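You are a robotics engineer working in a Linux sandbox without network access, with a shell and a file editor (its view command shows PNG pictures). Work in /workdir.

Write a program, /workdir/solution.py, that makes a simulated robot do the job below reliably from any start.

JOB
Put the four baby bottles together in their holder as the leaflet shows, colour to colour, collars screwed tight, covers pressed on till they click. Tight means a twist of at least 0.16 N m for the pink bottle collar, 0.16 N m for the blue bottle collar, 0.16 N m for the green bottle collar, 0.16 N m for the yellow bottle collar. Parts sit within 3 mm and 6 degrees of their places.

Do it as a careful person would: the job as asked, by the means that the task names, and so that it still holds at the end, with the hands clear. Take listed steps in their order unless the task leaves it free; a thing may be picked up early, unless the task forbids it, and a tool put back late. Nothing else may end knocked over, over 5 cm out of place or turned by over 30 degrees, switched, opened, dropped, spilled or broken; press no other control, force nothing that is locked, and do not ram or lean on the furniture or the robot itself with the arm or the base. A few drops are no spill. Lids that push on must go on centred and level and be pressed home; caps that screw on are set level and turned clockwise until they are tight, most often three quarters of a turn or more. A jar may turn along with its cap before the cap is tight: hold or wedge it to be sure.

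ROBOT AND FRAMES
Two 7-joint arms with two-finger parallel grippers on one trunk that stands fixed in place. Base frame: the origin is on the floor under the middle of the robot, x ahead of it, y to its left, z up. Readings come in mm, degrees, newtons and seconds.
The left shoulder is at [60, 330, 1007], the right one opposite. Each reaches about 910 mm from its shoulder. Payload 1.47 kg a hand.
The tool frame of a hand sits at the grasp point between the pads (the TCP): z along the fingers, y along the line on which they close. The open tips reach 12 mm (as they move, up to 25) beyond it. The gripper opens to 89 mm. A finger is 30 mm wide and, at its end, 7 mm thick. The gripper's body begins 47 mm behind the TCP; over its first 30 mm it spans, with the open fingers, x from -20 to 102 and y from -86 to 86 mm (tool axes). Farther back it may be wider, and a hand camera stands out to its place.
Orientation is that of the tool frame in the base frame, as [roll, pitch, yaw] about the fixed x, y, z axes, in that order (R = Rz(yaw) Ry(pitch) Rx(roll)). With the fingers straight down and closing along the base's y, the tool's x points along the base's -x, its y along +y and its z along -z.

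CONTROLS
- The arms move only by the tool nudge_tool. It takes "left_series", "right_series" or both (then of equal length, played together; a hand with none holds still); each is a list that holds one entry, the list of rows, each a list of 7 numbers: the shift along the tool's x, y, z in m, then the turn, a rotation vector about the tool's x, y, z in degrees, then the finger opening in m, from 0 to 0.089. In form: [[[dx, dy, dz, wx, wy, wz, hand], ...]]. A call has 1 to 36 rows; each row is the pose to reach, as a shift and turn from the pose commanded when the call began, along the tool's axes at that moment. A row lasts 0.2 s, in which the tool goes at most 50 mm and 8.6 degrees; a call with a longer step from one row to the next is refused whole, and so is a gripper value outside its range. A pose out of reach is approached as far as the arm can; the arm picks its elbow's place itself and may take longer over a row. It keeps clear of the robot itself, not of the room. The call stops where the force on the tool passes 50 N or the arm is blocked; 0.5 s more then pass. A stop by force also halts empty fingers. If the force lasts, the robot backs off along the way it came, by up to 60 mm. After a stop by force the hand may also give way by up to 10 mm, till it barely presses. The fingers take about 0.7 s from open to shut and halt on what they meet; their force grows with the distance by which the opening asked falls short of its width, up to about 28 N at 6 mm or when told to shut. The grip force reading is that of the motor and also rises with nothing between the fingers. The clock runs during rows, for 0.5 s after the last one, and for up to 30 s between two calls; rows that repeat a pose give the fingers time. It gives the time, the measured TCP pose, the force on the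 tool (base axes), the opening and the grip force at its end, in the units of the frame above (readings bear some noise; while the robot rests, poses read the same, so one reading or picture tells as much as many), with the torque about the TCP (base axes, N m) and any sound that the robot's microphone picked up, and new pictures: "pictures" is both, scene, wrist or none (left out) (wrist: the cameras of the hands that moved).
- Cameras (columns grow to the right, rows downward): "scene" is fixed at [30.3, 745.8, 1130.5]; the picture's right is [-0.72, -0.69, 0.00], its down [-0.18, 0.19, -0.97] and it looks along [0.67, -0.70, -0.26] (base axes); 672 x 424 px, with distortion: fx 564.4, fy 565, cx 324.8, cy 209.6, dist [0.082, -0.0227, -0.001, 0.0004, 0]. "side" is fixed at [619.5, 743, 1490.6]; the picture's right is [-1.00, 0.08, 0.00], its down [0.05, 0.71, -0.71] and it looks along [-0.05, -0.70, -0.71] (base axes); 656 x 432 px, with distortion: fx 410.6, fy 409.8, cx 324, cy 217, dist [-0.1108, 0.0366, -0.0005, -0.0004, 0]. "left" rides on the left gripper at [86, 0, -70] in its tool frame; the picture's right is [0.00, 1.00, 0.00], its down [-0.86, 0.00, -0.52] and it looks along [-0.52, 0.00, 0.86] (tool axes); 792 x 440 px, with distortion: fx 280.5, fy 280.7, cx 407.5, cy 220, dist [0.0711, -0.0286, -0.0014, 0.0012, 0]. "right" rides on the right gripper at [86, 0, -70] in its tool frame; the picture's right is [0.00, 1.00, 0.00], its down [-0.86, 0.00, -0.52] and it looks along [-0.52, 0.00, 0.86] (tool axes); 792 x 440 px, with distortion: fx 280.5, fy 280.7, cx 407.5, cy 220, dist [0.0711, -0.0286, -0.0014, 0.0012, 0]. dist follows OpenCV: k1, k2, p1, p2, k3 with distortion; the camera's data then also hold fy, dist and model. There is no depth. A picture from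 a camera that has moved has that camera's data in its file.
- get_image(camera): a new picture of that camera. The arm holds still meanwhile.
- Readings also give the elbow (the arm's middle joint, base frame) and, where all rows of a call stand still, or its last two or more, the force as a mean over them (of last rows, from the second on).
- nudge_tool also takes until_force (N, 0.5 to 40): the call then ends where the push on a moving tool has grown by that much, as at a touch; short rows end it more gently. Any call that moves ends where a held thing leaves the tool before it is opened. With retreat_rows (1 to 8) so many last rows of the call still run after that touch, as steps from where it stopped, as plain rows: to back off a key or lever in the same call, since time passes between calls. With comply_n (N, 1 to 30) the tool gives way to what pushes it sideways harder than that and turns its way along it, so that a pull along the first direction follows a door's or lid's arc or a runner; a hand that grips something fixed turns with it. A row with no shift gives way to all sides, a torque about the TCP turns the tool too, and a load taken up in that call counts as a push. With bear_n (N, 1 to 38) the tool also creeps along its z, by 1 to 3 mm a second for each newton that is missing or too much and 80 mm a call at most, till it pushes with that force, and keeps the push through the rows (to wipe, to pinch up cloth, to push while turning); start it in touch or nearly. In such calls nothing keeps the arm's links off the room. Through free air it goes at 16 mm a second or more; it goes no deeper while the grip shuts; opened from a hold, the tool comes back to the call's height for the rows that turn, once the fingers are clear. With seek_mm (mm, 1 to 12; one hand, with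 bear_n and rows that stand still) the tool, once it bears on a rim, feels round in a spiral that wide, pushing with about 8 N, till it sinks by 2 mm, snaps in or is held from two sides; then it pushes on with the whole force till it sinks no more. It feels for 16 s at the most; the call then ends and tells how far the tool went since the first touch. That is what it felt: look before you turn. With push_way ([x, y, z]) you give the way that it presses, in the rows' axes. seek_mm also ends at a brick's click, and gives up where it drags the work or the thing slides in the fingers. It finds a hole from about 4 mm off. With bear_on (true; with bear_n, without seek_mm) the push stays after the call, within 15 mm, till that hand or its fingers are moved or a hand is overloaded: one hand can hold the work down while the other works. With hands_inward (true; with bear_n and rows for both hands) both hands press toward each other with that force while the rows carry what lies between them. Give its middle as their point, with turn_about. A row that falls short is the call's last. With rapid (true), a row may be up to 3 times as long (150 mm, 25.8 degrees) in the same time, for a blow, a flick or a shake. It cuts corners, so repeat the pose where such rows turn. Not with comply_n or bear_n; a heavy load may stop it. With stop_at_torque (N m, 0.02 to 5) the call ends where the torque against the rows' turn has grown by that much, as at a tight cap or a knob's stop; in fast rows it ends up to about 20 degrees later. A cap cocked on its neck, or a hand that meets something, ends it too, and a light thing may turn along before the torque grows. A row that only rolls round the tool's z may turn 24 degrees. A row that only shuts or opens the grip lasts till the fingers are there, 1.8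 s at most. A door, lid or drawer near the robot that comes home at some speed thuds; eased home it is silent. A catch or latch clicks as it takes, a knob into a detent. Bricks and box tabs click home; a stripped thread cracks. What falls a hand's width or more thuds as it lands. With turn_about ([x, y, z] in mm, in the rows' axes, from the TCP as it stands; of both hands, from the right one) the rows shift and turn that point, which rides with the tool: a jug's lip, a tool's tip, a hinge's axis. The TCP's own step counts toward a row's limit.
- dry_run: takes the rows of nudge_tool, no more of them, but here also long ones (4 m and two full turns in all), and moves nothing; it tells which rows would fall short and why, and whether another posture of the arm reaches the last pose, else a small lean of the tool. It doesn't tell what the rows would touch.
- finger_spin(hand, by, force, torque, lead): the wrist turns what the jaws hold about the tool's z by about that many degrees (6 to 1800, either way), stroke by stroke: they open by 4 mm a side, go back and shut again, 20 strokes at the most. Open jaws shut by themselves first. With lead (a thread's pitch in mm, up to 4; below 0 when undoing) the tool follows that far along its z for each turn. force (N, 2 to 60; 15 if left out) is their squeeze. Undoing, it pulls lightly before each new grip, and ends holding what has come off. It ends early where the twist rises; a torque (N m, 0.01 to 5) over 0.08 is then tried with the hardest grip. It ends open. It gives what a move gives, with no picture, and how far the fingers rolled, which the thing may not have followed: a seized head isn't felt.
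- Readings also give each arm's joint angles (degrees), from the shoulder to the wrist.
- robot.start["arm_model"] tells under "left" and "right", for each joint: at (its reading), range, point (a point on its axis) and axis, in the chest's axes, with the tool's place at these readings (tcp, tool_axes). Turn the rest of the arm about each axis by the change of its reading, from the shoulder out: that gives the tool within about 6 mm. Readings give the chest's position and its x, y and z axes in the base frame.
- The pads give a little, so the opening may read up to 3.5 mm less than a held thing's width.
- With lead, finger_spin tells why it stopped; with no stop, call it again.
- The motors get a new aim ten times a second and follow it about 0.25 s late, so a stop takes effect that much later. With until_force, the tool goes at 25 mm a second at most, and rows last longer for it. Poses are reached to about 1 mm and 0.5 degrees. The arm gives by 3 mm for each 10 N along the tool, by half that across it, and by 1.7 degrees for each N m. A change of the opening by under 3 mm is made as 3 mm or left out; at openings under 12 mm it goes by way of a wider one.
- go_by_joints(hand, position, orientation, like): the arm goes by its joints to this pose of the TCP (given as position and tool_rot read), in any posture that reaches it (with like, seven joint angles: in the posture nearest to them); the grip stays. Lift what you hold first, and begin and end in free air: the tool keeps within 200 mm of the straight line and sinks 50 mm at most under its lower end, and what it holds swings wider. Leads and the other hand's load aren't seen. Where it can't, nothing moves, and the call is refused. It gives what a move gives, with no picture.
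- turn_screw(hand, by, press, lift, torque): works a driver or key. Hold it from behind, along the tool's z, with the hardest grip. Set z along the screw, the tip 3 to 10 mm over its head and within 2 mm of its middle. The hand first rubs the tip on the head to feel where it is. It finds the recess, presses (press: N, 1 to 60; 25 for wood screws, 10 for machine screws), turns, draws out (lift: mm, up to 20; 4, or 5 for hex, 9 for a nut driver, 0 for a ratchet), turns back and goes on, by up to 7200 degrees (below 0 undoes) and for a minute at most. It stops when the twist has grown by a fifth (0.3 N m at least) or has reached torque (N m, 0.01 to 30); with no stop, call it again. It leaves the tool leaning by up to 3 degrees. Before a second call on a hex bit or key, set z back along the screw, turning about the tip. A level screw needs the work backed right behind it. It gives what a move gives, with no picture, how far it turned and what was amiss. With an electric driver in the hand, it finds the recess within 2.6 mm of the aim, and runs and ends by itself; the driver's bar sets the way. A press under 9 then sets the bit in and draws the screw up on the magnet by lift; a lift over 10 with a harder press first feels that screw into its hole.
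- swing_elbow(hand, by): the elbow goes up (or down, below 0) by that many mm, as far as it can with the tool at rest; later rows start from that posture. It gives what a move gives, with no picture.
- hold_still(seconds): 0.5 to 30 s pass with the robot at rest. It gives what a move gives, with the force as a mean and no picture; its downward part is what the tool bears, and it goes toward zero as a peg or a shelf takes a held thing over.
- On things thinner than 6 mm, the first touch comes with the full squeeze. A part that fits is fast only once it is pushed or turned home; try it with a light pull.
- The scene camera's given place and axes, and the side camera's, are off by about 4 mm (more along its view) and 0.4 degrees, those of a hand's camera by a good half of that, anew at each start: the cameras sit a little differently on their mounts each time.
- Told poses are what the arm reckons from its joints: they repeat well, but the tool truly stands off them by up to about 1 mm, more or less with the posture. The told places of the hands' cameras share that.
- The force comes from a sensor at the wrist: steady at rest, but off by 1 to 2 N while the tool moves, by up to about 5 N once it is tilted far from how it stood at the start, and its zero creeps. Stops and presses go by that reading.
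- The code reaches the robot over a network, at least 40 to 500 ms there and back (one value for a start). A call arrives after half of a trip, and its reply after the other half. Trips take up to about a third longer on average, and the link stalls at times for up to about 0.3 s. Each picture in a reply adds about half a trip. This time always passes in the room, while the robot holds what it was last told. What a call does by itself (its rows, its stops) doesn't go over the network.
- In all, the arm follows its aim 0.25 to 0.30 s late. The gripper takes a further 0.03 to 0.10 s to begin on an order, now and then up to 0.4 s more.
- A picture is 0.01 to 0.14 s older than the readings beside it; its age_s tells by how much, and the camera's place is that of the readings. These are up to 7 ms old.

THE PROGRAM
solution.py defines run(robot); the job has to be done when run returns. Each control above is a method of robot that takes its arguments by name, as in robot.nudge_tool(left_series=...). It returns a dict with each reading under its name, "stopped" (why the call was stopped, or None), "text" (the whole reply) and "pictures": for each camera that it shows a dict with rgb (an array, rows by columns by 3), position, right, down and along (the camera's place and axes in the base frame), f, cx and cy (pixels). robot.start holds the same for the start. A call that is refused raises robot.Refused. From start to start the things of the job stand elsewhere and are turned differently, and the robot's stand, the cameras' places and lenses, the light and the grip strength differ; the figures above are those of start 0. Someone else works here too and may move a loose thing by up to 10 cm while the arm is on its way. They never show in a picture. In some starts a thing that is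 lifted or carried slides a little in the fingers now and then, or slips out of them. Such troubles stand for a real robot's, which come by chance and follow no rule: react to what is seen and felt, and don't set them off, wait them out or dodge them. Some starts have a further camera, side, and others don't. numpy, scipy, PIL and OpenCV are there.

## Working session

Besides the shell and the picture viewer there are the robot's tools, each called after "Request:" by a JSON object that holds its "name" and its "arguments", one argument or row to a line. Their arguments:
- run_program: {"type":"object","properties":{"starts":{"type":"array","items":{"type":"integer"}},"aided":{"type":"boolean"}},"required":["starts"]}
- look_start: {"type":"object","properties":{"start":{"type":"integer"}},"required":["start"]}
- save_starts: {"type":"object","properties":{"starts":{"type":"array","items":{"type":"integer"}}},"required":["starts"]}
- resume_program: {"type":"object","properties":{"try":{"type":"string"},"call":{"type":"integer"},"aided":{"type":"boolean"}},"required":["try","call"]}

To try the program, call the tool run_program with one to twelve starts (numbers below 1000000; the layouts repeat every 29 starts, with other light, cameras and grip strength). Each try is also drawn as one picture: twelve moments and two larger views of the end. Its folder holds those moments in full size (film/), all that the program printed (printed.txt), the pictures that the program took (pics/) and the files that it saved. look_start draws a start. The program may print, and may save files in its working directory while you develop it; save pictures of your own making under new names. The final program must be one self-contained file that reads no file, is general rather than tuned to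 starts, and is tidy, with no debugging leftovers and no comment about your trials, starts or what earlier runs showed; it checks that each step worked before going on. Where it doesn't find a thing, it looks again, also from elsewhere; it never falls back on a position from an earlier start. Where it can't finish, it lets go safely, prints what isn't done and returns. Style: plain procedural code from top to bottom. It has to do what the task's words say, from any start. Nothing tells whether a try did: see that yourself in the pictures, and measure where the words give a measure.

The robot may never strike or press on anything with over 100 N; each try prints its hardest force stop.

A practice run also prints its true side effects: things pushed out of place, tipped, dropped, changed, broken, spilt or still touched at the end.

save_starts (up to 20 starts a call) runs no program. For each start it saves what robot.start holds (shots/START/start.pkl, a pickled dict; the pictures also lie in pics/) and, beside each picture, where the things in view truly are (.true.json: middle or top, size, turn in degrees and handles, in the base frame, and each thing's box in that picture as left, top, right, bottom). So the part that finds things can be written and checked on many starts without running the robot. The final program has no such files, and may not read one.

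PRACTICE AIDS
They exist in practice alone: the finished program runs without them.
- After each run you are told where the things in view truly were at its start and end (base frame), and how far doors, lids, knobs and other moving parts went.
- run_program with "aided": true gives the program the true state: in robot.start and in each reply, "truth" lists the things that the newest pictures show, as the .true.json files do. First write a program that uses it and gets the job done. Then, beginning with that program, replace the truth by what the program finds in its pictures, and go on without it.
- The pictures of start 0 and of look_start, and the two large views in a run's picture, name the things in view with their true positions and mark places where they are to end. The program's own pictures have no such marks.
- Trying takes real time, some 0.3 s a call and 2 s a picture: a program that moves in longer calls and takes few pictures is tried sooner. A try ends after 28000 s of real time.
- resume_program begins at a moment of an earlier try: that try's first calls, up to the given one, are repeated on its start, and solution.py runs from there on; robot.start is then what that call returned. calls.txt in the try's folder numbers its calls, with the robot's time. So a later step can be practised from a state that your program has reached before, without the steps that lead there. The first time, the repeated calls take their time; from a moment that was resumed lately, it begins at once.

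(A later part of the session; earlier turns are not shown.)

```bash
cd /workdir; cat src/head.py src/motion.py src/camera.py src/main.py
```

```text
"""Put four baby bottles together in their holder: bottles, vent tubes, teats, collars, covers.

All parts are round, so each is found by laying its outline over the edges in the hand cameras' pictures.
Lengths are in mm, angles in degrees, forces in N and twists in N m.
"""
from itertools import product

import cv2
import numpy as np
from scipy.ndimage import binary_opening, label, maximum_filter
from scipy.spatial import ConvexHull
from scipy.spatial.transform import Rotation as Rot

S = {}  # what the program knows of the robot and the table
UP = np.array([0., 0., 1.])
HANDS = ('left', 'right')
ORDER = ('bottle', 'vent', 'teat', 'collar', 'cover')
COLOURS = ('pink', 'blue', 'green', 'yellow')
PLAIN = ('vent', 'teat')  # alike for all bottles

# The arms: lengths that set their reach, the stretch kept in reserve, and how they yield to a downward push (mm per N).
ARM_LENGTH, WRIST_LENGTH, WRIST_OFFSET, RESERVE = 648.9, 246.8, 76., 22.
GIVE, BOW = .9, .09
FREE_HEIGHT = 210.

# Colours as hue angles on the first two tint axes.
TINT_AXES = np.array([[1, -1, 0], [1, 1, -2], [1, 1, 1]]) / np.array([[2 ** .5], [6 ** .5], [3]])
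HUE, TEAT_HUE = dict(pink=0, blue=-123, green=161, yellow=82), 73
TAG_STRENGTH = dict(pink=.24, blue=.4, green=.26, yellow=.6)

# The holder, about the middle of its row of wells.
WELL_PITCH, TAG_OFFSET, HOLDER_HEIGHT = 78., 41., 29.5
WELL_PLACES = WELL_PITCH * np.array([1.5, .5, -.5, -1.5])
HOLDER_MIDDLE, HOLDER_HALF = np.array([-7., 0.]), np.array([46., 160.])
CLUTTER_HEIGHT = 64

# profile: (radius, height, shows as a line); painted: the heights that bear the colour; rings: a coarse hull (radius, height).
SHAPE = dict(
    bottle=dict(painted=(51, 62), rings=[(26, 0), (26, 25), (26, 50), (26, 76), (17.5, 98)],
                profile=[(0, 0, 0), (24, 0, 0), (26, 2.5, 1), (26, 49, 1), (26.6, 64, 1), (25.8, 72, 0), (24.5, 76, 0),
                         (17.3, 81.6, 1), (17.3, 98, 1), (14.7, 98, 1), (0, 98, 0)]),
    vent=dict(painted=(58, 68), rings=[(4, 0), (4, 15), (4, 30), (4, 45), (17, 58), (17, 67)],
              profile=[(0, 0, 0), (4, 0, 1), (4, 53, 0), (14.5, 53, 0), (14.5, 58, 0), (17.2, 58, 1), (17, 66.3, 1),
                       (10.3, 65, 1), (0, 65, 0)]),
    teat=dict(painted=(0, 41), rings=[(14, 0), (17, 5), (12.5, 21), (5.5, 40)],
              profile=[(0, 0, 0), (14, 0, 0), (14, 2.5, 0), (17, 2.5, 0), (17.2, 5, 1), (12.8, 5, 0), (12.5, 13, 0),
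                       (11.7, 18, 0), (9.2, 22.5, 0), (5.5, 26, 0), (4.9, 37.2, 1), (3, 39.5, 0), (0, 40, 0)]),
    collar=dict(painted=(0, 25), rings=[(24, 0), (24, 19), (21.5, 24)],
                profile=[(0, 0, 0), (19, 0, 1), (23.7, 0, 1), (23.8, 18.2, 1), (23.3, 18.9, 0), (21.5, 22.2, 0),
                         (20, 24, 1), (13.4, 24.2, 1), (0, 24.2, 0)]),
    cover=dict(painted=(0, 46), rings=[(24.5, 0), (24, 32), (20, 45)],
               profile=[(0, 0, 0), (21.5, 0, 1), (24.5, 0, 1), (24.2, 7.5, 1), (23.8, 30, 0), (21.8, 36.5, 0),
                        (19.8, 40.7, 1), (12, 44, 0), (0, 45, 0)]))

# stand, seat: height of the foot over the table, when waiting and when put on; hidden, sunk: how much of it doesn't show then;
# least_fit: a poorer outline fit isn't this part; slack: how far over its seat it may come to rest.
PART = dict(
    bottle=dict(radius=26, tall=98, stand=0, seat=5, hidden=-1, sunk=25, least_fit=.5, slack=6, soft=False),
    vent=dict(radius=17, tall=67, stand=10.5, seat=45, hidden=57, sunk=57, least_fit=.6, slack=4, soft=False),
    teat=dict(radius=17, tall=40, stand=0, seat=108, hidden=-1, sunk=2, least_fit=.45, slack=5, soft=True),
    collar=dict(radius=24, tall=24, stand=0, seat=97.5, hidden=-1, sunk=-1, least_fit=.68, slack=2.8, soft=False),
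    cover=dict(radius=24.5, tall=45, stand=0, seat=112, hidden=-1, sunk=-1, least_fit=.56, slack=4, soft=True))

# height, inset: where the pads' lowest corners go; width: the part's there; gaps: the openings that tell a good hold.
GRIP = dict(
    bottle=dict(height=42, inset=10, width=52, open=70, gaps=(47, 55)),
    vent=dict(height=59, inset=7, width=34, open=50, gaps=(29, 37)),
    teat=dict(height=26, inset=10, width=11, open=32, gaps=(4.5, 13)),
    collar=dict(height=2.5, inset=10, width=48, open=64, gaps=(43, 51)),
    cover=dict(height=7, inset=10, width=48.5, open=64, gaps=(35, 51)),
    ledge=dict(height=18.4, inset=3, width=42, open=56, gaps=(39, 44.5)),
    tips=dict(height=0, inset=0, width=16, open=16))

# A tight collar: the height of its foot, and the twist to feel, with a margin over the 0.16 asked.
TIGHT_SEAT, TIGHT_TWIST = 92.5, .21
# The pushes down and outward that wedge a bottle in its well while its collar is turned.
WEDGE_DOWN, WEDGE_OUT = 31, 7

# ---------------------------------------------------------------- moving the arms

def turn_z(degrees):
    return Rot.from_euler('z', degrees, degrees=True).as_matrix()


def attitude(yaw, lean):
    """Tool pointing down, its camera toward yaw and its fingers leaning that way."""
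    return turn_z(yaw) @ Rot.from_euler('y', -lean, degrees=True).as_matrix() @ np.diag([1., -1., -1.])


def yaw_and_lean(rotation):
    return np.degrees([np.arctan2(rotation[0, 1], -rotation[1, 1]), np.arctan2(rotation[2, 0], -rotation[2, 2])])


def bearing(hand, point):
    """Yaw of the line from a hand's shoulder to a point."""
    dx, dy = point[:2] - S['shoulder'][hand][:2]
    return np.degrees(np.arctan2(dy, dx))


def outward(hand, point):
    return turn_z(bearing(hand, point))[:, 0]


def spare_reach(hand, position, rotation):
    """By how many mm the arm could still stretch at this pose."""
    wrist = position - WRIST_LENGTH * rotation[:, 2] - S['shoulder'][hand]
    along = wrist @ rotation[:, 2]
    across = np.linalg.norm(wrist - along * rotation[:, 2])
    return ARM_LENGTH - np.hypot(along, across - WRIST_OFFSET)


def within_reach(hand, position, rotation):
    """The position, drawn toward the shoulder where the arm would be nearly straight."""
    inward = -outward(hand, position)
    for _ in range(200):
        if spare_reach(hand, position, rotation) < RESERVE - 8:
            position = position + inward
    return position


def reading(hand, name):
    return np.array(S['reply'][f'{hand}_{name}'], float)


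def measured(hand):
    return reading(hand, 'position') - S['bias'][hand], Rot.from_euler('xyz', reading(hand, 'tool_rot'), degrees=True).as_matrix()


def force(hand):
    return reading(hand, 'ft_force') - S['zero'][hand]


def send(hand, rows, **options):
    """Play rows of (position, rotation, opening), given in the base frame, and keep track of the arm's aim."""
    origin, axes = S['aim'][hand]
    series = [[*map(float, axes.T @ (p - origin) / 1000),
               *map(float, Rot.from_matrix(axes.T @ r).as_rotvec(degrees=True)), float(g) / 1000] for p, r, g in rows]
    if 'bear_n' in options:
        options.update(push_way=[float(v) for v in axes.T @ -UP], bear_n=float(np.clip(options['bear_n'] + S['zero'][hand][2], 1, 38)))
    S['reply'] = S['robot'].nudge_tool(**{f'{hand}_series': [series]}, **options)
    S['heard'] += ' '.join(line for line in S['reply']['text'].lower().split('\n') if line.startswith('heard'))
    position, rotation, S['opening'][hand] = rows[-1]
    here, turned = measured(hand)
    if S['reply']['stopped'] or 'seek_mm' in options:
        position, rotation, S['agreed'][hand] = here, turned, 1
    elif 'bear_n' in options:
        position, S['agreed'][hand] = np.r_[position[:2], here[2] - GIVE * force(hand)[2]], 0
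    elif np.linalg.norm(position - origin) > 5 and np.linalg.norm(force(hand)) < 2.5:
        S['agreed'][hand] += 1
        weight = 1 / min(S['agreed'][hand], 6) if np.linalg.norm(here - position) < 6 else 1
        position = position + weight * (here - position)
        rotation = rotation @ Rot.from_rotvec(weight * Rot.from_matrix(rotation.T @ turned).as_rotvec()).as_matrix()
    S['aim'][hand] = position, rotation
    return not S['reply']['stopped']


def poses_between(start, goal, step):
    """Evenly spaced poses on the straight line after start, up to goal."""
    first, last = yaw_and_lean(start[1]), yaw_and_lean(goal[1])
    count = int(max(np.linalg.norm(goal[0] - start[0]) / step, np.linalg.norm(last - first) / 7.8)) + 1
    return [(start[0] + (goal[0] - start[0]) * t, attitude(*first + (last - first) * t)) for t in np.arange(1, count + 1) / count]


def move(hand, way, opening=None, step=38., settle=0, **options):
    """Go through the poses of way in straight lines; False if the arm was stopped."""
    opening = S['opening'][hand] if opening is None else opening
    corners = [S['aim'][hand]] + [(within_reach(hand, *pose), pose[1]) for pose in way]
    rows = [(*pose, opening) for start, goal in zip(corners, corners[1:]) for pose in poses_between(start, goal, step)]
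    rows += rows[-1:] * settle
    while len(rows) > 36:
        if not send(hand, rows[:30], **{name: value for name, value in options.items() if name != 'pictures'}):
            return False
        rows = rows[30:]
    return send(hand, rows, **options)


def stay(hand, count=1, opening=None, **options):
    opening = S['opening'][hand] if opening is None else opening
    return send(hand, [(*S['aim'][hand], opening)] * count, **options)


def raised(pose, height):
    return pose[0] + height * UP, pose[1]


def way_over(hand, goal):
    """Up to a height that is free of everything on the table, across, and down to a pose."""
    ends = [raised(pose, max(S['free_height'] - pose[0][2], 0)) for pose in (S['aim'][hand], goal)]
    return ends + [goal]


def park(hand):
    move(hand, way_over(hand, (S['shoulder'][hand] * [1, 1.4, 1] + [400, 0, 20], attitude(0, 12))), opening=89)


def use(hand):
    """Make room for one hand by parking the other."""
    if S['busy'] not in (None, hand):
        park(S['busy'])
    S['busy'] = hand


def tip_length(opening):
    """How far the fingertips reach beyond the TCP."""
    return np.sqrt(55 ** 2 - (opening / 2 - 9) ** 2) - 30


def grasp_pose(foot, yaw, lean, grip):
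    """Tool pose whose lowest pad corners stand grip['height'] over a part's foot, grip['inset'] short of its axis."""
    rotation = attitude(yaw, lean)
    contact = foot + (grip['height'] + grip['inset'] * np.sin(np.radians(lean))) * UP
    return contact - rotation @ [grip['inset'] - 15, 0, tip_length(grip['width'])], rotation


def touch_pose(hand, spot):
    """The most upright pose within easy reach that sets the fingertips on a spot."""
    poses = [grasp_pose(spot, bearing(hand, spot), lean, GRIP['tips']) for lean in range(18, 41, 2)]
    return next((pose for pose in poses if spare_reach(hand, *pose) > RESERVE + 10), poses[-1])


def gripper_points(opening):
    """Points on the outline of fingers, links, body and camera, in the tool frame."""
    half, tip = opening / 2, tip_length(opening)
    finger = [(x, half + y, tip - z) for x in (-15, 0, 15) for y, z in ((0, 0), (6.5, 0), (6.5, 20), (8, 40))]
    finger += [(x, half + y, tip - z) for x in (-8, 8) for y, z in ((12.5, 10), (12.5, 25), (15, 42), (32, 59), (49, 76))]
    body = [(x, y, z) for x, z in ((-22, -49), (30, -49)) for y in (0, 25, 50)]
    body += [(x, y, z) for x, z in ((-57, -85), (52, -70), (74, -81), (98, -69), (110, -90)) for y in (0, 20)]
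    side = np.array(finger + body, float)
    return np.vstack([side, side * [1, -1, 1]])


def post_distances(points, posts):
    """How far each point is aside of, and above, each of some upright cylinders (x, y, radius, top)."""
    posts = np.array([(0, 0, 0, -1e3), *posts])
    return np.linalg.norm(points[:, None, :2] - posts[:, :2], axis=2) - posts[:, 2], points[:, None, 2] - posts[:, 3]


def clearances(points, posts):
    return np.maximum(*post_distances(points, posts)).min(1)

# ---------------------------------------------------------------- pictures

def make_view(hand, picture, tool, gap):
    """A hand camera's picture with its place, its edge maps and the pixels that the fingers fill."""
    left, _, right = np.linalg.svd(np.array([picture['right'], picture['down'], picture['along']], float).T)
    view = dict(hand=hand, told=(np.array(picture['position']) - S['bias'][hand], left @ right), tool=tool, gap=gap,
                focal=np.array([picture['f'], picture['fy']], float), dist=np.array(picture['dist'], float),
                middle=np.array([picture['cx'], picture['cy']], float))
    mount_view(view, S['mount'][hand])
    smooth = cv2.GaussianBlur(np.asarray(picture['rgb'], np.float32), (0, 0), 1.)
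    light = (smooth / 255) ** 1.5
    grey = light.mean(2, keepdims=True)
    gx, gy = (cv2.Sobel(grey + 1.6 * (light - grey), cv2.CV_32F, *order, scale=1 / 8) for order in ((1, 0), (0, 1)))
    xx, yy, xy = (gx * gx).mean(2), (gy * gy).mean(2), (gx * gy).mean(2)
    level = cv2.GaussianBlur(xx + yy, (0, 0), 2.) + 4 * np.median(xx + yy) + 1e-6
    view['log'], view['edges'] = np.log(smooth + 8), np.dstack([(xx - yy) / level, 2 * xy / level])
    view['fingers'] = finger_mask(view)
    return view


def look(hand, way, **options):
    """Go through the poses of way, come to rest and take a picture."""
    if not move(hand, way, settle=3, pictures='wrist', **options):
        stay(hand, 2, pictures='wrist')
    S['zero'][hand] = reading(hand, 'ft_force').clip(-4, 4)
    return make_view(hand, S['reply']['pictures'][hand], measured(hand), float(reading(hand, 'finger_gap')))


def look_at(hand, target, distance, turn=0):
    """A view of a place from a distance, with the hand turned by some degrees from its natural yaw."""
    use(hand)
    for lean in range(20, 41, 2):
        rotation = attitude(bearing(hand, target) + turn, lean)
        if spare_reach(hand, target - distance * rotation[:, 2], rotation) > RESERVE:
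            break
    return look(hand, way_over(hand, (target - distance * rotation[:, 2], rotation)), opening=89)


def mount_view(view, mount):
    """Set a view's place from the told one and the camera's shift (mm) and turn (degrees) on its mount."""
    position, axes = view['told']
    view['eye'], view['axes'] = position + axes @ mount[:3], axes @ Rot.from_rotvec(mount[3:], degrees=True).as_matrix()
    return view


def distort(view, x, y):
    k1, k2, p1, p2, k3 = view['dist']
    r = np.minimum(x * x + y * y, 3.2)
    return x * k + 2 * p1 * x * y + p2 * (r + 2 * x * x), y * k + p1 * (r + 2 * y * y) + 2 * p2 * x * y


def project(view, points):
    local = (points - view['eye']) @ view['axes']
    depth = np.maximum(local[..., 2], 1.)
    x, y = (np.clip(local[..., i] / depth, -3, 3) for i in (0, 1))
    return np.stack(distort(view, x, y), -1) * view['focal'] + view['middle']


def onto_plane(view, pixel, height):
    """Where a pixel's ray meets the level plane at a height."""
    seen = (np.asarray(pixel, float) - view['middle']) / view['focal']
    ideal = seen
    for _ in range(10):
        ideal = ideal + seen - np.array(distort(view, *ideal))
    ray = view['axes'] @ [*ideal, 1]
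    return view['eye'] + ray * (height - view['eye'][2]) / ray[2]


def sample(image, pixels, outside=0):
    """Image values at an array of pixel places, interpolated."""
    flat = pixels.reshape(-1, 2).astype(np.float32)
    grid = np.pad(flat, ((0, -len(flat) % 1024 + 1024), (0, 0))).reshape(-1, 1024, 2)
    values = cv2.remap(image, grid, None, cv2.INTER_LINEAR, borderMode=cv2.BORDER_CONSTANT, borderValue=[outside] * 4)
    return values.reshape(-1, *image.shape[2:])[:len(flat)].reshape(*pixels.shape[:-1], *image.shape[2:])


def finger_mask(view):
    """1 on the fingers, 2 on the gripper's body and the picture's rim, else 0."""
    half, tip = view['gap'] / 2, tip_length(view['gap'])
    pad = [(x, half + y, tip - z) for x in (-15, 15) for y in (0, 7) for z in (0, 50)]
    back = [(x, half + y, tip - z) for x in (-10, 10) for y in (0, 14) for z in (10, 45)]
    link = [(x, y, z) for x in (-17, 17) for y, z in ((half, tip - 36), (half + 20, tip - 36), (half + 55, tip - 70), (14, -48), (75, -55))]
    mask = np.zeros(view['log'].shape[:2], np.uint8)
    for piece in (pad, back, link):
        for side in (1, -1):
            corners = (np.array(piece) * [1, side, 1]) @ view['tool'][1].T + view['tool'][0]
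            cv2.fillConvexPoly(mask, cv2.convexHull(project(view, corners).round().astype(np.int32)), 1)
    mask = cv2.dilate(mask, np.ones((9, 9), np.uint8))
    mask[-22:], mask[:2], mask[:, :2], mask[:, -2:] = 2, 2, 2, 2
    return mask.astype(np.float32)


def in_sight(view, points, pixels):
    """Which points are in the picture and not behind the fingers."""
    between = np.abs((points - view['tool'][0]) @ view['tool'][1][:, 1]) < view['gap'] / 2 + 1
    return sample(view['fingers'], pixels, 2) < np.where(between, 1.2, .2)

# ---------------------------------------------------------------- the job

def best_plan(parts, goal):
    plans = [plan for plan in (plan_move(part, goal) for part in parts) if plan]
    return max(plans, key=lambda plan: plan['worth'], default=None)


def plan_step(kind, colour):
    """A move that puts the next part on a bottle; a vent may come from a bottle that the other arm can serve anew."""
    parts = [part for part in S['loose'] if part['kind'] == kind and part['colour'] in (None, colour)]
    plan = best_plan(parts, seat_for(kind, colour))
    if plan is None and kind == 'vent':
        lent = [stack[-1] for other, stack in S['stacks'].items() if len(stack) == 2]
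        plan = best_plan(lent, seat_for(kind, colour)) if parts else None
    return plan


def seat_on(hand, load, colour, rotation):
    """Carry the load to a bottle and let it into its seat. Returns the seat, or None once the load is lost or put aside."""
    kind, stack = load['kind'], S['stacks'][colour]
    for _ in range(3):
        seat = seat_for(kind, colour)
        load, view = bring_near(hand, load, seat, rotation, GRIP[kind])
        if load is None:
            return None
        if len(stack) > 1:
            below = seen_again([view], stack[-1], 5)
            if below is None:
                break
            seat[:2] += (below['foot'] - seat)[:2] / 2
        if seat_load(hand, load, seat, rotation):
            return seat
    put_aside(hand, load)
    return None


def put_on(plan, colour):
    """Carry out a move onto a bottle and check it. False if the table may now be otherwise than noted."""
    hand, kind, stack = plan['hand'], plan['part']['kind'], S['stacks'][colour]
    grip = GRIP[kind]
    use(hand)
    S['heard'] = ''
    load = take(hand, plan['part'], lambda found: grasp_pose(found['foot'], plan['take_yaw'], plan['lean'], grip), grip)
    seat = load and seat_on(hand, load, colour, attitude(plan['leave_yaw'], plan['lean']))
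    if seat is None:
        return False
    part = seated_part(kind, colour)
    if kind == 'cover' and (clicked() or press(hand, seat, grip, (20, 27))):
        part['fast'] = True
    found = let_go(hand, grip, dict(part, foot=seat))
    miss = np.linalg.norm(found['foot'] - seat) if found else np.inf
    if kind == 'teat' and 1.7 + S['tries'][kind, colour] / 2 < miss < 12:
        S['loose'].append(found)
        return True
    stack.append(found if miss < 6 else part)
    return miss < 6


def fasten(stack):
    """Screw down or press home a bottle's top part, unless that is done."""
    top = stack[-1]
    if top['kind'] == 'collar' and 'fast' not in top:
        top['fast'] = screw_tight(top)
    if top['kind'] == 'cover' and 'fast' not in top:
        top['fast'] = press_top(top)


def open_steps():
    """The next step of each unfinished bottle, in the leaflet's order; of one kind, the bottle farthest from those parts first."""
    def distance(kind, colour):
        return sum(np.linalg.norm(part['foot'] - seat_for(kind, colour)) for part in S['loose'] if part['kind'] == kind)

    steps = [(ORDER[len(stack)], colour) for colour, stack in S['stacks'].items() if len(stack) < len(ORDER)]
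    return sorted((step for step in steps if S['tries'].get(step, 0) < 5), key=lambda step: (ORDER.index(step[0]), -distance(*step)))


def assemble():
    survey()
    while open_steps():
        steps = [step for step in open_steps() if step[0] == open_steps()[0][0]]
        step, plan = next(((step, plan) for step in steps for plan in [plan_step(*step)] if plan), (steps[0], None))
        S['tries'][step] = S['tries'].get(step, 0) + (1 if plan else 2)
        if not (plan and put_on(plan, step[1])):
            survey()
        for stack in filter(None, S['stacks'].values()):
            fasten(stack)


def report():
    undone = [f'{colour} bottle: {", ".join(ORDER[len(stack):])} not put on' for colour, stack in S['stacks'].items() if len(stack) < len(ORDER)]
    undone += [f'{colour} {part["kind"]}: not known to be {"tight" if part["kind"] == "collar" else "clicked home"}'
               for colour, stack in S['stacks'].items() for part in stack[3:] if not part.get('fast')]
    print('Not done - ' + '; '.join(undone) if undone else 'All four bottles are put together.')


def run(robot):
    S.clear()
    S.update(robot=robot, reply=robot.start, heard='', busy=None, aim={}, white={}, shoulder={}, tries={}, loose=[],
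             stacks={colour: [] for colour in COLOURS}, opening=dict.fromkeys(HANDS, 89), agreed=dict.fromkeys(HANDS, 1),
             bias=dict.fromkeys(HANDS, np.zeros(3)), zero=dict.fromkeys(HANDS, np.zeros(3)), mount=dict.fromkeys(HANDS, np.zeros(6)))
    for hand in HANDS:
        S['shoulder'][hand] = np.add(robot.start['chest position'], robot.start['arm_model'][hand]['point'][0])
        home = S['shoulder'][hand] * [1, 1.2, 1] + [440, 0, 20]
        orientation = Rot.from_matrix(attitude(0, 12)).as_euler('xyz', degrees=True)
        S['reply'] = robot.go_by_joints(hand=hand, position=home.tolist(), orientation=orientation.tolist(), like=[0, 0, 0, 120, 0, 50, 0])
        S['aim'][hand], S['free_height'] = measured(hand), home[2] - 40
    if all(meet_holder(hand) for hand in HANDS):
        assemble()
    if S['busy']:
        park(S['busy'])
    report()
```

```bash
cd /workdir; cat src/holder.py src/parts.py src/scene.py
```

```text
# ---------------------------------------------------------------- the holder, and the cameras' mounts

def holder_frame(pose, points):
    """Points given in the plane of the holder's top, in the base frame; pose is x, y, z, yaw."""
    points = np.asarray(points, float)
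    return points @ turn_z(pose[3])[:, :2].T + pose[:3]


def holder_outline():
    """Points on the rims of wells and tags, each with the way from dark to bright."""
    ring = [(np.cos(a), np.sin(a)) for a in np.arange(32) * np.pi / 16]
    marks = [(27 * c, 27 * s, c, s) for c, s in ring]
    marks += [(7 * side - TAG_OFFSET, y, side, 0) for side in (1, -1) for y in np.linspace(-16, 16, 7)]
    marks += [(x - TAG_OFFSET, 20 * side, 0, side) for side in (1, -1) for x in (-3.5, 0, 3.5)]
    marks = np.concatenate([np.array(marks) + [0, y, 0, 0] for y in WELL_PLACES])
    return marks[:, :2], marks[:, 2:]


def holder_edges(view, pose, reach):
    """The holder's edges as found within reach pixels of where the pose puts them: index, pixel and normal."""
    marks, ways = holder_outline()
    points = holder_frame(pose, marks)
    pixels = project(view, points)
    along = project(view, holder_frame(pose, marks + .1 * ways[:, ::-1] * [-1, 1])) - pixels
    normals = along[:, ::-1] * [1, -1] / (np.linalg.norm(along, axis=1, keepdims=True) + 1e-9)
    normals *= np.sign(((project(view, holder_frame(pose, marks + .1 * ways)) - pixels) * normals).sum(1))[:, None]
    steps = np.arange(-reach - 1, reach + 1.1, .5)
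    across = sample(np.exp(view['log']).mean(2), pixels[:, None] + steps[:, None] * normals[:, None])
    rise = (across[:, 2:] - across[:, :-2]) / (across.max(1, keepdims=True) + 1)
    best, rows = rise[:, 1:-1].argmax(1) + 1, np.arange(len(rise))
    before, peak, after = (rise[rows, best + i] for i in (-1, 0, 1))
    offsets = steps[best + 1] + np.clip(.25 * (before - after) / np.minimum(before - 2 * peak + after, -1e-6), -.5, .5)
    found = np.flatnonzero((peak > .025) & (peak >= np.maximum(before, after)) & in_sight(view, points, pixels))
    return found, (pixels + offsets[:, None] * normals)[found], normals[found]


def fit_holder(views, pose, mount, spread, reaches=(9, 5, 3, 2)):
    """Holder pose and camera mount that suit the views best, and the share of the outline that they explain."""
    marks, first = holder_outline()[0], np.r_[pose, mount]
    guess = first
    for reach in reaches:
        edges = [holder_edges(mount_view(view, guess[4:]), guess[:4], reach) for view in views]

        def misses(values):
            points = holder_frame(values[:4], marks)
            return np.concatenate([((project(mount_view(view, values[4:]), points[found]) - pixels) * normals).sum(1)
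                                   for view, (found, pixels, normals) in zip(views, edges)])

        for _ in range(3):
            miss = misses(guess)
            slopes = np.array([(misses(guess + step) - miss) / .01 for step in np.diag(spread) * .01]).T
            weighted = slopes.T / (1 + (miss / (.25 * reach)) ** 2)
            guess = guess - spread * np.linalg.solve(weighted @ slopes + np.eye(10), weighted @ miss + (guess - first) / spread)
    return guess[:4], guess[4:], np.sum(np.abs(misses(guess)) < 1) / (len(marks) * len(views))


def spot_holder(view):
    """Rough pose of the holder and the colours of its wells, from a row of four tags; None if there is none."""
    brightness = view['log'].mean(2)
    tint = (view['log'] - np.median(view['log'][brightness >= np.percentile(brightness, 96)], axis=0)) @ TINT_AXES.T
    spots = []
    for colour in COLOURS:
        hue = np.radians(HUE[colour])
        strength = tint[..., 0] * np.cos(hue) + tint[..., 1] * np.sin(hue)
        mask = (strength > TAG_STRENGTH[colour]) & (strength > .92 * np.hypot(tint[..., 0], tint[..., 1]))
        _, _, stats, middles = cv2.connectedComponentsWithStats(mask.astype(np.uint8))
        spots.append([onto_plane(view, m, view['eye'][2] - 1) - view['eye'] for s, m in zip(stats[1:], middles[1:]) if 50 < s[4] < 3000][:12])
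    best = None
    for rays in product(*spots):
        rays = np.array(rays)
        order = np.argsort(-rays[:, np.ptp(rays, axis=0).argmax()])
        steps = np.diff(rays[order], axis=0)
        pitch = np.linalg.norm(steps.mean(0))
        if np.abs(steps - steps.mean(0)).max() < .1 * pitch and 100 < WELL_PITCH / pitch < 600:
            for row in (order, order[::-1]):
                line = rays[row[0]] - rays[row[-1]]
                yaw = np.degrees(np.arctan2(-line[0], line[1]))
                pose = np.r_[view['eye'] + rays.mean(0) * WELL_PITCH / pitch + turn_z(yaw)[:, 0] * TAG_OFFSET, yaw]
                pose, _, share = fit_holder([view], pose, S['mount'][view['hand']], np.array([9, 9, 9, 3] + [1e-3] * 6))
                if share > .55 and (best is None or share > best[0]):
                    best = share, pose, [COLOURS[i] for i in row]
    return best and best[1:]


def holder_white(views, pose):
    """The colour of the holder's top between its wells, as these views show it."""
    points = holder_frame(pose, [(x, y) for x in (-38, -25, 0, 25) for y in (-WELL_PITCH, 0, WELL_PITCH)])
    seen = [sample(view['log'], project(view, points))[in_sight(view, points, project(view, points))] for view in views]
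    seen = np.concatenate(seen)
    seen = seen[np.argsort(seen.max(1))][len(seen) // 4:max(len(seen) * 3 // 4, 1)]
    return seen.mean(0)


def feel_holder(hand, pose):
    """The height of the holder's top by a light touch between its middle wells; None if nothing was felt."""
    goal = touch_pose(hand, holder_frame(pose, (-28, 0)))
    move(hand, [raised(goal, 60), raised(goal, 18)], opening=GRIP['tips']['open'])
    touched = not move(hand, [raised(goal, -18)], step=1.5, until_force=2.5)
    position, rotation = measured(hand)
    height = (position + rotation @ [-15, 0, tip_length(reading(hand, 'finger_gap'))])[2]
    move(hand, [raised(goal, 60)])
    return height if touched else None


def meet_holder(hand):
    """Find the holder with one hand and learn how that hand's camera sits; False if the holder isn't found."""
    places = [S['shoulder'][hand] * [1, across, 1] + [ahead, 0, -260] for ahead in (680, 560, 780) for across in (.4, -.1, 1)]
    for place in ([S['holder'][:3]] if 'holder' in S else []) + places:
        view = look_at(hand, place, 290)
        found = spot_holder(view)
        if found:
            break
    else:
        return False
    pose, S['wells'] = found
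    S['free_height'] = pose[2] + FREE_HEIGHT - HOLDER_HEIGHT - 40
    views = [view] + [look_at(hand, pose[:3], 175, turn) for turn in (50, -50, 0)]
    S['free_height'] += 40
    spread = np.array([9, 9, 9, 3, 1.5, 1.5, 5, .25, .25, .25])
    pose, mount, _ = fit_holder(views, pose, np.zeros(6), spread)
    height = feel_holder(hand, pose)
    if height is not None:
        pose[2], spread[2] = height, .05
        pose, mount, _ = fit_holder(views, pose, np.zeros(6), spread, (16, 9, 5, 3, 2))
    S['mount'][hand] = mount
    S['white'][hand] = holder_white([mount_view(view, mount) for view in views], pose)
    S['bias'][hand] = pose[:3] - S.setdefault('holder', pose)[:3]
    S['aim'][hand] = S['aim'][hand][0] - S['bias'][hand], S['aim'][hand][1]
    return True

# ---------------------------------------------------------------- seeing the parts

def new_part(kind, foot, colour=None, axis=UP, lowest=-1.):
    """A part's pose; nothing of it under the height lowest is expected to show."""
    return dict(kind=kind, foot=np.array(foot, float), colour=colour, axis=axis, lowest=lowest, squash=np.eye(3))


def middle_of(part):
    return part['foot'] + part['axis'] * (max(part['lowest'], 0) + PART[part['kind']]['tall']) / 2


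def frame_of(axis):
    """A rotation whose z is the given axis."""
    across = np.cross(axis, [1, 0, 0] if abs(axis[0]) < .9 else [0, 1, 0])
    across /= np.linalg.norm(across)
    return np.column_stack([across, np.cross(axis, across), axis])


def unhidden(profile, points, eye):
    """Which points of a part's skin its own body leaves in view of the eye; all in the part's frame."""
    rays = (eye - points) / np.linalg.norm(eye - points, axis=1, keepdims=True)
    probes = points[:, None] + rays[:, None] * np.geomspace(1.5, 90, 18)[:, None]
    heights = np.maximum.accumulate(profile[:, 1]) + np.arange(len(profile)) * 1e-6
    radii = np.interp(probes[..., 2], heights, profile[:, 0], 0, 0)
    inside = (np.hypot(probes[..., 0], probes[..., 1]) < radii - .4) & (probes[..., 2] > .2) & (probes[..., 2] < heights[-1] - .2)
    return ~inside.any(1)


def appearance(view, part):
    """How a part shows in a view: outline points with their edge directions and lengths, and points that bear its colour."""
    shape, frame = SHAPE[part['kind']], part['squash'] @ frame_of(part['axis'])
    profile, eye = np.array(shape['profile'], float), np.linalg.solve(frame, view['eye'] - part['foot'])
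    distance, toward = np.hypot(*eye[:2]) + 1e-6, np.arctan2(eye[1], eye[0])
    slants = np.diff(profile[:, :2], axis=0)
    angles = toward + np.arange(28) * np.pi / 14
    rings = np.column_stack([np.cos(angles), np.sin(angles), 0 * angles])
    facing = slants[:, 1:] * (rings @ eye - profile[:-1, :1]) - slants[:, :1] * (eye[2] - profile[:-1, 1:2])
    facing /= np.linalg.norm(slants, axis=1)[:, None] * np.linalg.norm(eye)
    points, tangents, skin = [], [], [np.zeros((0, 3))]
    for i, (radius, height, line) in enumerate(profile[:-1]):
        if i:
            shown = rings[np.maximum(facing[i - 1], facing[i]) > 0 if line else facing[i - 1] * facing[i] < 0]
            points.append(shown * radius + height * UP)
            tangents.append(np.cross(UP, shown) * radius * np.pi / 14)
        count = int(np.linalg.norm(slants[i]) / 4) + 1
        for r, z in profile[i, :2] + slants[i] * (np.arange(count)[:, None] + .5) / count:
            if shape['painted'][0] < z < shape['painted'][1] and (r > 13 or slants[i, 1]):
                skin.append(rings[facing[i] > .25] * r + z * UP)
            cosine = (r + slants[i, 0] * (eye[2] - z) / slants[i, 1]) / distance if slants[i, 1] else 2
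            if abs(cosine) < 1:
                sides = toward + np.array([1, -1]) * np.arccos(cosine)
                outward = np.column_stack([np.cos(sides), np.sin(sides), [0, 0]])
                points.append(outward * r + z * UP)
                tangents.append((outward * slants[i, 0] + slants[i, 1] * UP) / count)
    points, tangents, skin = np.concatenate(points), np.concatenate(tangents), np.concatenate(skin)
    shown = unhidden(profile, points, eye) & (points[:, 2] >= part['lowest'])
    points, tangents = points[shown] @ frame.T + part['foot'], tangents[shown] @ frame.T
    skin = skin[unhidden(profile, skin, eye) & (skin[:, 2] >= part['lowest'])] @ frame.T + part['foot']
    steps = project(view, points + tangents / 2) - project(view, points - tangents / 2)
    doubled = 2 * np.arctan2(steps[:, 0], -steps[:, 1])
    return points, np.column_stack([np.cos(doubled), np.sin(doubled)]), np.linalg.norm(steps, axis=1), skin


def grid(reach, step, ways=np.eye(3)[:2]):
    """Shifts within a square or cube, along the given directions."""
    ticks = np.arange(-round(reach / step), round(reach / step) + 1) * step
    return np.array(list(product(ticks, repeat=len(ways)))) @ ways


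def match(views, part, shifts):
    """For each shift of a part: how well the edges in the views follow its outline; near 1 where it is, near 0 elsewhere."""
    fit, seen = np.zeros(len(shifts)), .25 * len(views) ** .5
    for view in views:
        if np.all(np.abs(project(view, middle_of(part)) - view['middle']) < view['middle'] + 30):
            points, directions, lengths, _ = appearance(view, part)
            moved = points + shifts[:, None]
            pixels = project(view, moved)
            weights = in_sight(view, moved, pixels) * lengths / (lengths.sum() + 1e-6)
            fit, seen = fit + ((sample(view['edges'], pixels) * directions).sum(2) * weights).sum(1), seen + weights.sum(1)
    return fit / seen


def home_in(views, part, reach, ways=np.eye(3)[:2]):
    """The part, shifted by up to reach mm to where its outline fits best, with that fit."""
    pixel = min(np.linalg.norm(view['eye'] - middle_of(part)) / view['focal'][0] for view in views)
    for step in (1.6 * pixel, .4 * pixel):
        shifts = grid(reach, step, ways)
        fits = match(views, part, shifts)
        part, reach = dict(part, foot=part['foot'] + shifts[fits.argmax()], fit=fits.max()), 1.3 * step
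    return part


def tint_of(views, part):
    """The middle colour of a part's skin, measured from white; zero if it isn't in sight."""
    values = [np.zeros(3)] * 2
    for view in views:
        skin = appearance(view, part)[3]
        pixels = project(view, skin)
        values += list(sample(view['log'], pixels)[in_sight(view, skin, pixels)] - S['white'][view['hand']])
    return np.median(np.array(values) @ TINT_AXES.T, axis=0)


def for_kind(view, kind):
    """The view as it suits a kind of part: for a teat, without the edges that touch neither its colour nor deep shade."""
    if kind != 'teat':
        return view
    tint = (view['log'] - S['white'][view['hand']]) @ TINT_AXES.T
    near = (tint[..., :2] @ turn_z(TEAT_HUE)[:2, 0] > .2) | (tint[..., 2] < -1.5)
    return dict(view, edges=view['edges'] * cv2.dilate(near.astype(np.uint8), np.ones((5, 5), np.uint8))[..., None])


def find_held(view, part):
    """The part between the pads, where it may have slid by up to 10 mm."""
    sight = middle_of(part) - view['eye']
    sight /= np.linalg.norm(sight)
    closing = view['tool'][1][:, 1]
    ways = np.array([np.cross(closing, sight), 2.5 * sight, closing / 2])
    views, shift = [for_kind(view, part['kind'])], np.zeros(3)
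    for reach, step, count in ((10, .5, 2), (2, .4, 3), (.4, .1, 3)):
        shifts = shift + grid(reach, step, ways[:count])
        shifts = shifts[np.linalg.norm(shifts, axis=1) < 10]
        fits = match(views, part, shifts)
        shift = shifts[np.argmax(fits - .015 * np.linalg.norm(shifts, axis=1))]
    return dict(part, foot=part['foot'] + shift, fit=fits.max())

# ---------------------------------------------------------------- what is on the table

def table_height():
    return S['holder'][2] - HOLDER_HEIGHT


def on_holder(points, margin=0):
    local = (np.asarray(points)[..., :2] - S['holder'][:2]) @ turn_z(S['holder'][3])[:2, :2]
    return np.all(np.abs(local - HOLDER_MIDDLE) < HOLDER_HALF + margin, axis=-1)


def name_colour(views, part):
    """Give a part the colour that it shows; False if no part of its kind looks like that."""
    red, yellow, _ = tint_of(views, part)
    hue, strength = np.degrees(np.arctan2(yellow, red)), np.hypot(red, yellow)
    if part['kind'] == 'vent':
        return strength < .2
    if part['kind'] == 'teat':
        return abs(hue - TEAT_HUE) < 12 and .25 < strength < .55
    misses = {colour: abs((hue - HUE[colour] + 180) % 360 - 180) for colour in COLOURS}
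    part['colour'] = min(misses, key=misses.get)
    return part['kind'] == 'bottle' or (misses[part['colour']] < 30 and strength > .08)


def fit_peaks(views, part, low, high):
    """Where between two corners a part of this kind and attitude may be, likeliest first."""
    middle = np.r_[(low + high) / 2, middle_of(part)[2]]
    step = 2.4 * min(np.linalg.norm(view['eye'] - middle) / view['focal'][0] for view in views)
    shifts = grid(10 * step, step)
    xs, ys = (np.arange(a + 10 * step, b + 10 * step, 21 * step) for a, b in zip(low, high))
    fits = np.block([[match(views, dict(part, foot=np.array([x, y, part['foot'][2]])), shifts).reshape(21, 21) for y in ys] for x in xs])
    peaks = np.argwhere((fits == maximum_filter(fits, int(24 / step))) & (fits > .5 * PART[part['kind']]['least_fit']))
    peaks = peaks[np.argsort(-fits[tuple(peaks.T)])]
    return [dict(part, foot=np.r_[low + peak * step, part['foot'][2]]) for peak in peaks]


def merit(part):
    return part['fit'] / PART[part['kind']]['least_fit']


def find_standing(views, low, high, kinds=ORDER):
    """The parts that stand between two corners, off the holder."""
    found = []
    for kind in kinds:
        model = new_part(kind, [0, 0, table_height() + PART[kind]['stand']], lowest=PART[kind]['hidden'])
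        peaks = [part for part in fit_peaks(views, model, low, high) if not on_holder(part['foot'], 8)]
        found += [part for part in (home_in(views, part, 4) for part in peaks[:12]) if merit(part) > 1 and name_colour(views, part)]
    kept = []
    for part in sorted(found, key=merit, reverse=True):
        if all(np.linalg.norm(part['foot'][:2] - other['foot'][:2]) > 30 for other in kept):
            kept.append(part)
    return kept


def map_table(views, low, high):
    """The table's outline, and upright cylinders (x, y, radius, top) wherever something other than the holder covers it."""
    cells = np.stack(np.meshgrid(*(np.arange(a, b, 8.) for a, b in zip(low, high)), [table_height()], indexing='ij'), -1)[:, :, 0]

    def tints(points):
        for view in views:
            pixels = project(view, points)
            yield (sample(view['log'], pixels) - S['white'][view['hand']]) @ TINT_AXES.T, in_sight(view, points, pixels)

    near = on_holder(cells, 130) & ~on_holder(cells, 10)
    bare = np.median(np.concatenate([tint[seen & near] for tint, seen in tints(cells)]), axis=0)
    tops = np.full(cells.shape[:2], CLUTTER_HEIGHT)
    for height in (45, 30, 15, 0):
        for tint, seen in tints(cells + height * UP):
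            tops[seen & (np.linalg.norm((tint - bare) * [1, 1, .06], axis=-1) < .085)] = height
    pieces, _ = label(binary_opening(tops == 0, np.ones((2, 2))))
    table = pieces == np.bincount(pieces[near & (pieces > 0)]).argmax()
    outline = ConvexHull(cells[table][:, :2]).equations
    covered = (tops > 0) & (inside_table(cells, outline) > 6) & ~on_holder(cells, 6)
    return outline, np.column_stack([cells[covered][:, :2], np.full(covered.sum(), 6), table_height() + tops[covered]])


def inside_table(points, outline):
    """How far points lie inside the table's outline."""
    return -(np.asarray(points)[..., :2] @ outline[:, :2].T + outline[:, 2]).max(-1)


def posts_of(part):
    """Upright cylinders (x, y, radius, top) that enclose a part."""
    lean = np.hypot(*part['axis'][:2])
    return [(*(part['foot'] + height * part['axis'])[:2], radius, (part['foot'] + height * part['axis'])[2] + radius * lean)
            for radius, height in SHAPE[part['kind']]['rings']]


def in_plain_view(view, part, others):
    """Whether a view would show a part whole, with neither the fingers nor other parts in front of it."""
    points = appearance(view, part)[0][::4]
    rays = points[:, None] + (view['eye'] - points)[:, None] * np.linspace(.05, .7, 14)[:, None]
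    posts = [post for other in others if other is not part for post in posts_of(other)]
    hidden = (clearances(rays.reshape(-1, 3), posts) < 0).reshape(len(points), -1).any(1)
    return np.mean(in_sight(view, points, project(view, points)) & ~hidden) > .85


def known_parts():
    return S['loose'] + [part for stack in S['stacks'].values() for part in stack]


def obstacles(without=None, near=None):
    """Everything on the table as upright cylinders, or those within 230 mm of a place."""
    posts = [(*holder_frame(S['holder'], (x, y))[:2], 20, S['holder'][2]) for x in (-35, -7, 22) for y in np.linspace(-143, 143, 13)]
    posts += [post for part in known_parts() if part is not without for post in posts_of(part)]
    posts = np.vstack([posts, S['clutter']])
    return posts if near is None else posts[np.linalg.norm(posts[:, :2] - near[:2], axis=1) < 230]


def seen_again(views, part, reach):
    """The part where the views show it, within reach mm of where it was; None if it isn't there. One view can't tell its height."""
    found = home_in([for_kind(view, part['kind']) for view in views], part, reach, np.eye(3)[:min(len(views) + 1, 3)])
    if merit(found) > 1 and (part['kind'] != 'teat' or name_colour(views, found)):
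        return found
    return None


def seat_for(kind, colour):
    """Where a part's foot belongs: over the middle of its well, or over the bottle as it stands there."""
    stack = S['stacks'][colour]
    middle = holder_frame(S['holder'], (0, WELL_PLACES[S['wells'].index(colour)]))
    if stack:
        middle = stack[ORDER.index('collar') if len(stack) > 3 else 0]['foot']
    return np.r_[middle[:2], table_height() + PART[kind]['seat']]


def seated_part(kind, colour):
    return new_part(kind, seat_for(kind, colour), None if kind in PLAIN else colour, lowest=PART[kind]['sunk'])


def read_stack(views, colour):
    """Bring the note of a bottle's parts in line with the topmost one that the views show."""
    stack = S['stacks'][colour]
    for level in range(min(len(stack) + 1, len(ORDER)), 0, -1):
        found = seen_again(views, seated_part(ORDER[level - 1], colour), 6)
        if found:
            stack[:] = (stack + [found])[:level]
            return
    stack.clear()


def survey():
    """Look over the whole table with both hands and note anew where everything is."""
    middle, views = S['holder'][:3] - HOLDER_HEIGHT * UP, []
    for hand in sorted(HANDS, key=lambda hand: hand != S['busy']):
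        side = np.sign(S['shoulder'][hand][1])
        for ahead, aside, turn in ((10, 90, 0), (-10, 290, 0), (-130, 290, 15), (-130, 60, -15)):
            views.append(look_at(hand, middle + [ahead, side * aside, 0], 290, side * turn))
    low, high = middle[:2] - [320, 500], middle[:2] + [190, 500]
    S['outline'], clutter = map_table(views, low, high)
    for colour in COLOURS:
        read_stack(views, colour)
    S['loose'] = []
    wanted = missing_parts()
    for part in find_standing(views, low, high, {kind for kind, _ in wanted}):
        if (part['kind'], part['colour']) in wanted and inside_table(part['foot'], S['outline']) > 0:
            wanted.remove((part['kind'], part['colour']))
            S['loose'].append(part)
    for part in S['loose']:
        if part['kind'] != 'vent':
            clutter = clutter[np.linalg.norm(clutter[:, :2] - part['foot'][:2], axis=1) > PART[part['kind']]['radius'] + 10]
    S['clutter'], S['fresh'] = clutter, True


def missing_parts():
    """Kind and colour of each part that isn't put on yet."""
    return [(kind, None if kind in PLAIN else colour) for colour, stack in S['stacks'].items() for kind in ORDER[len(stack):]]
```

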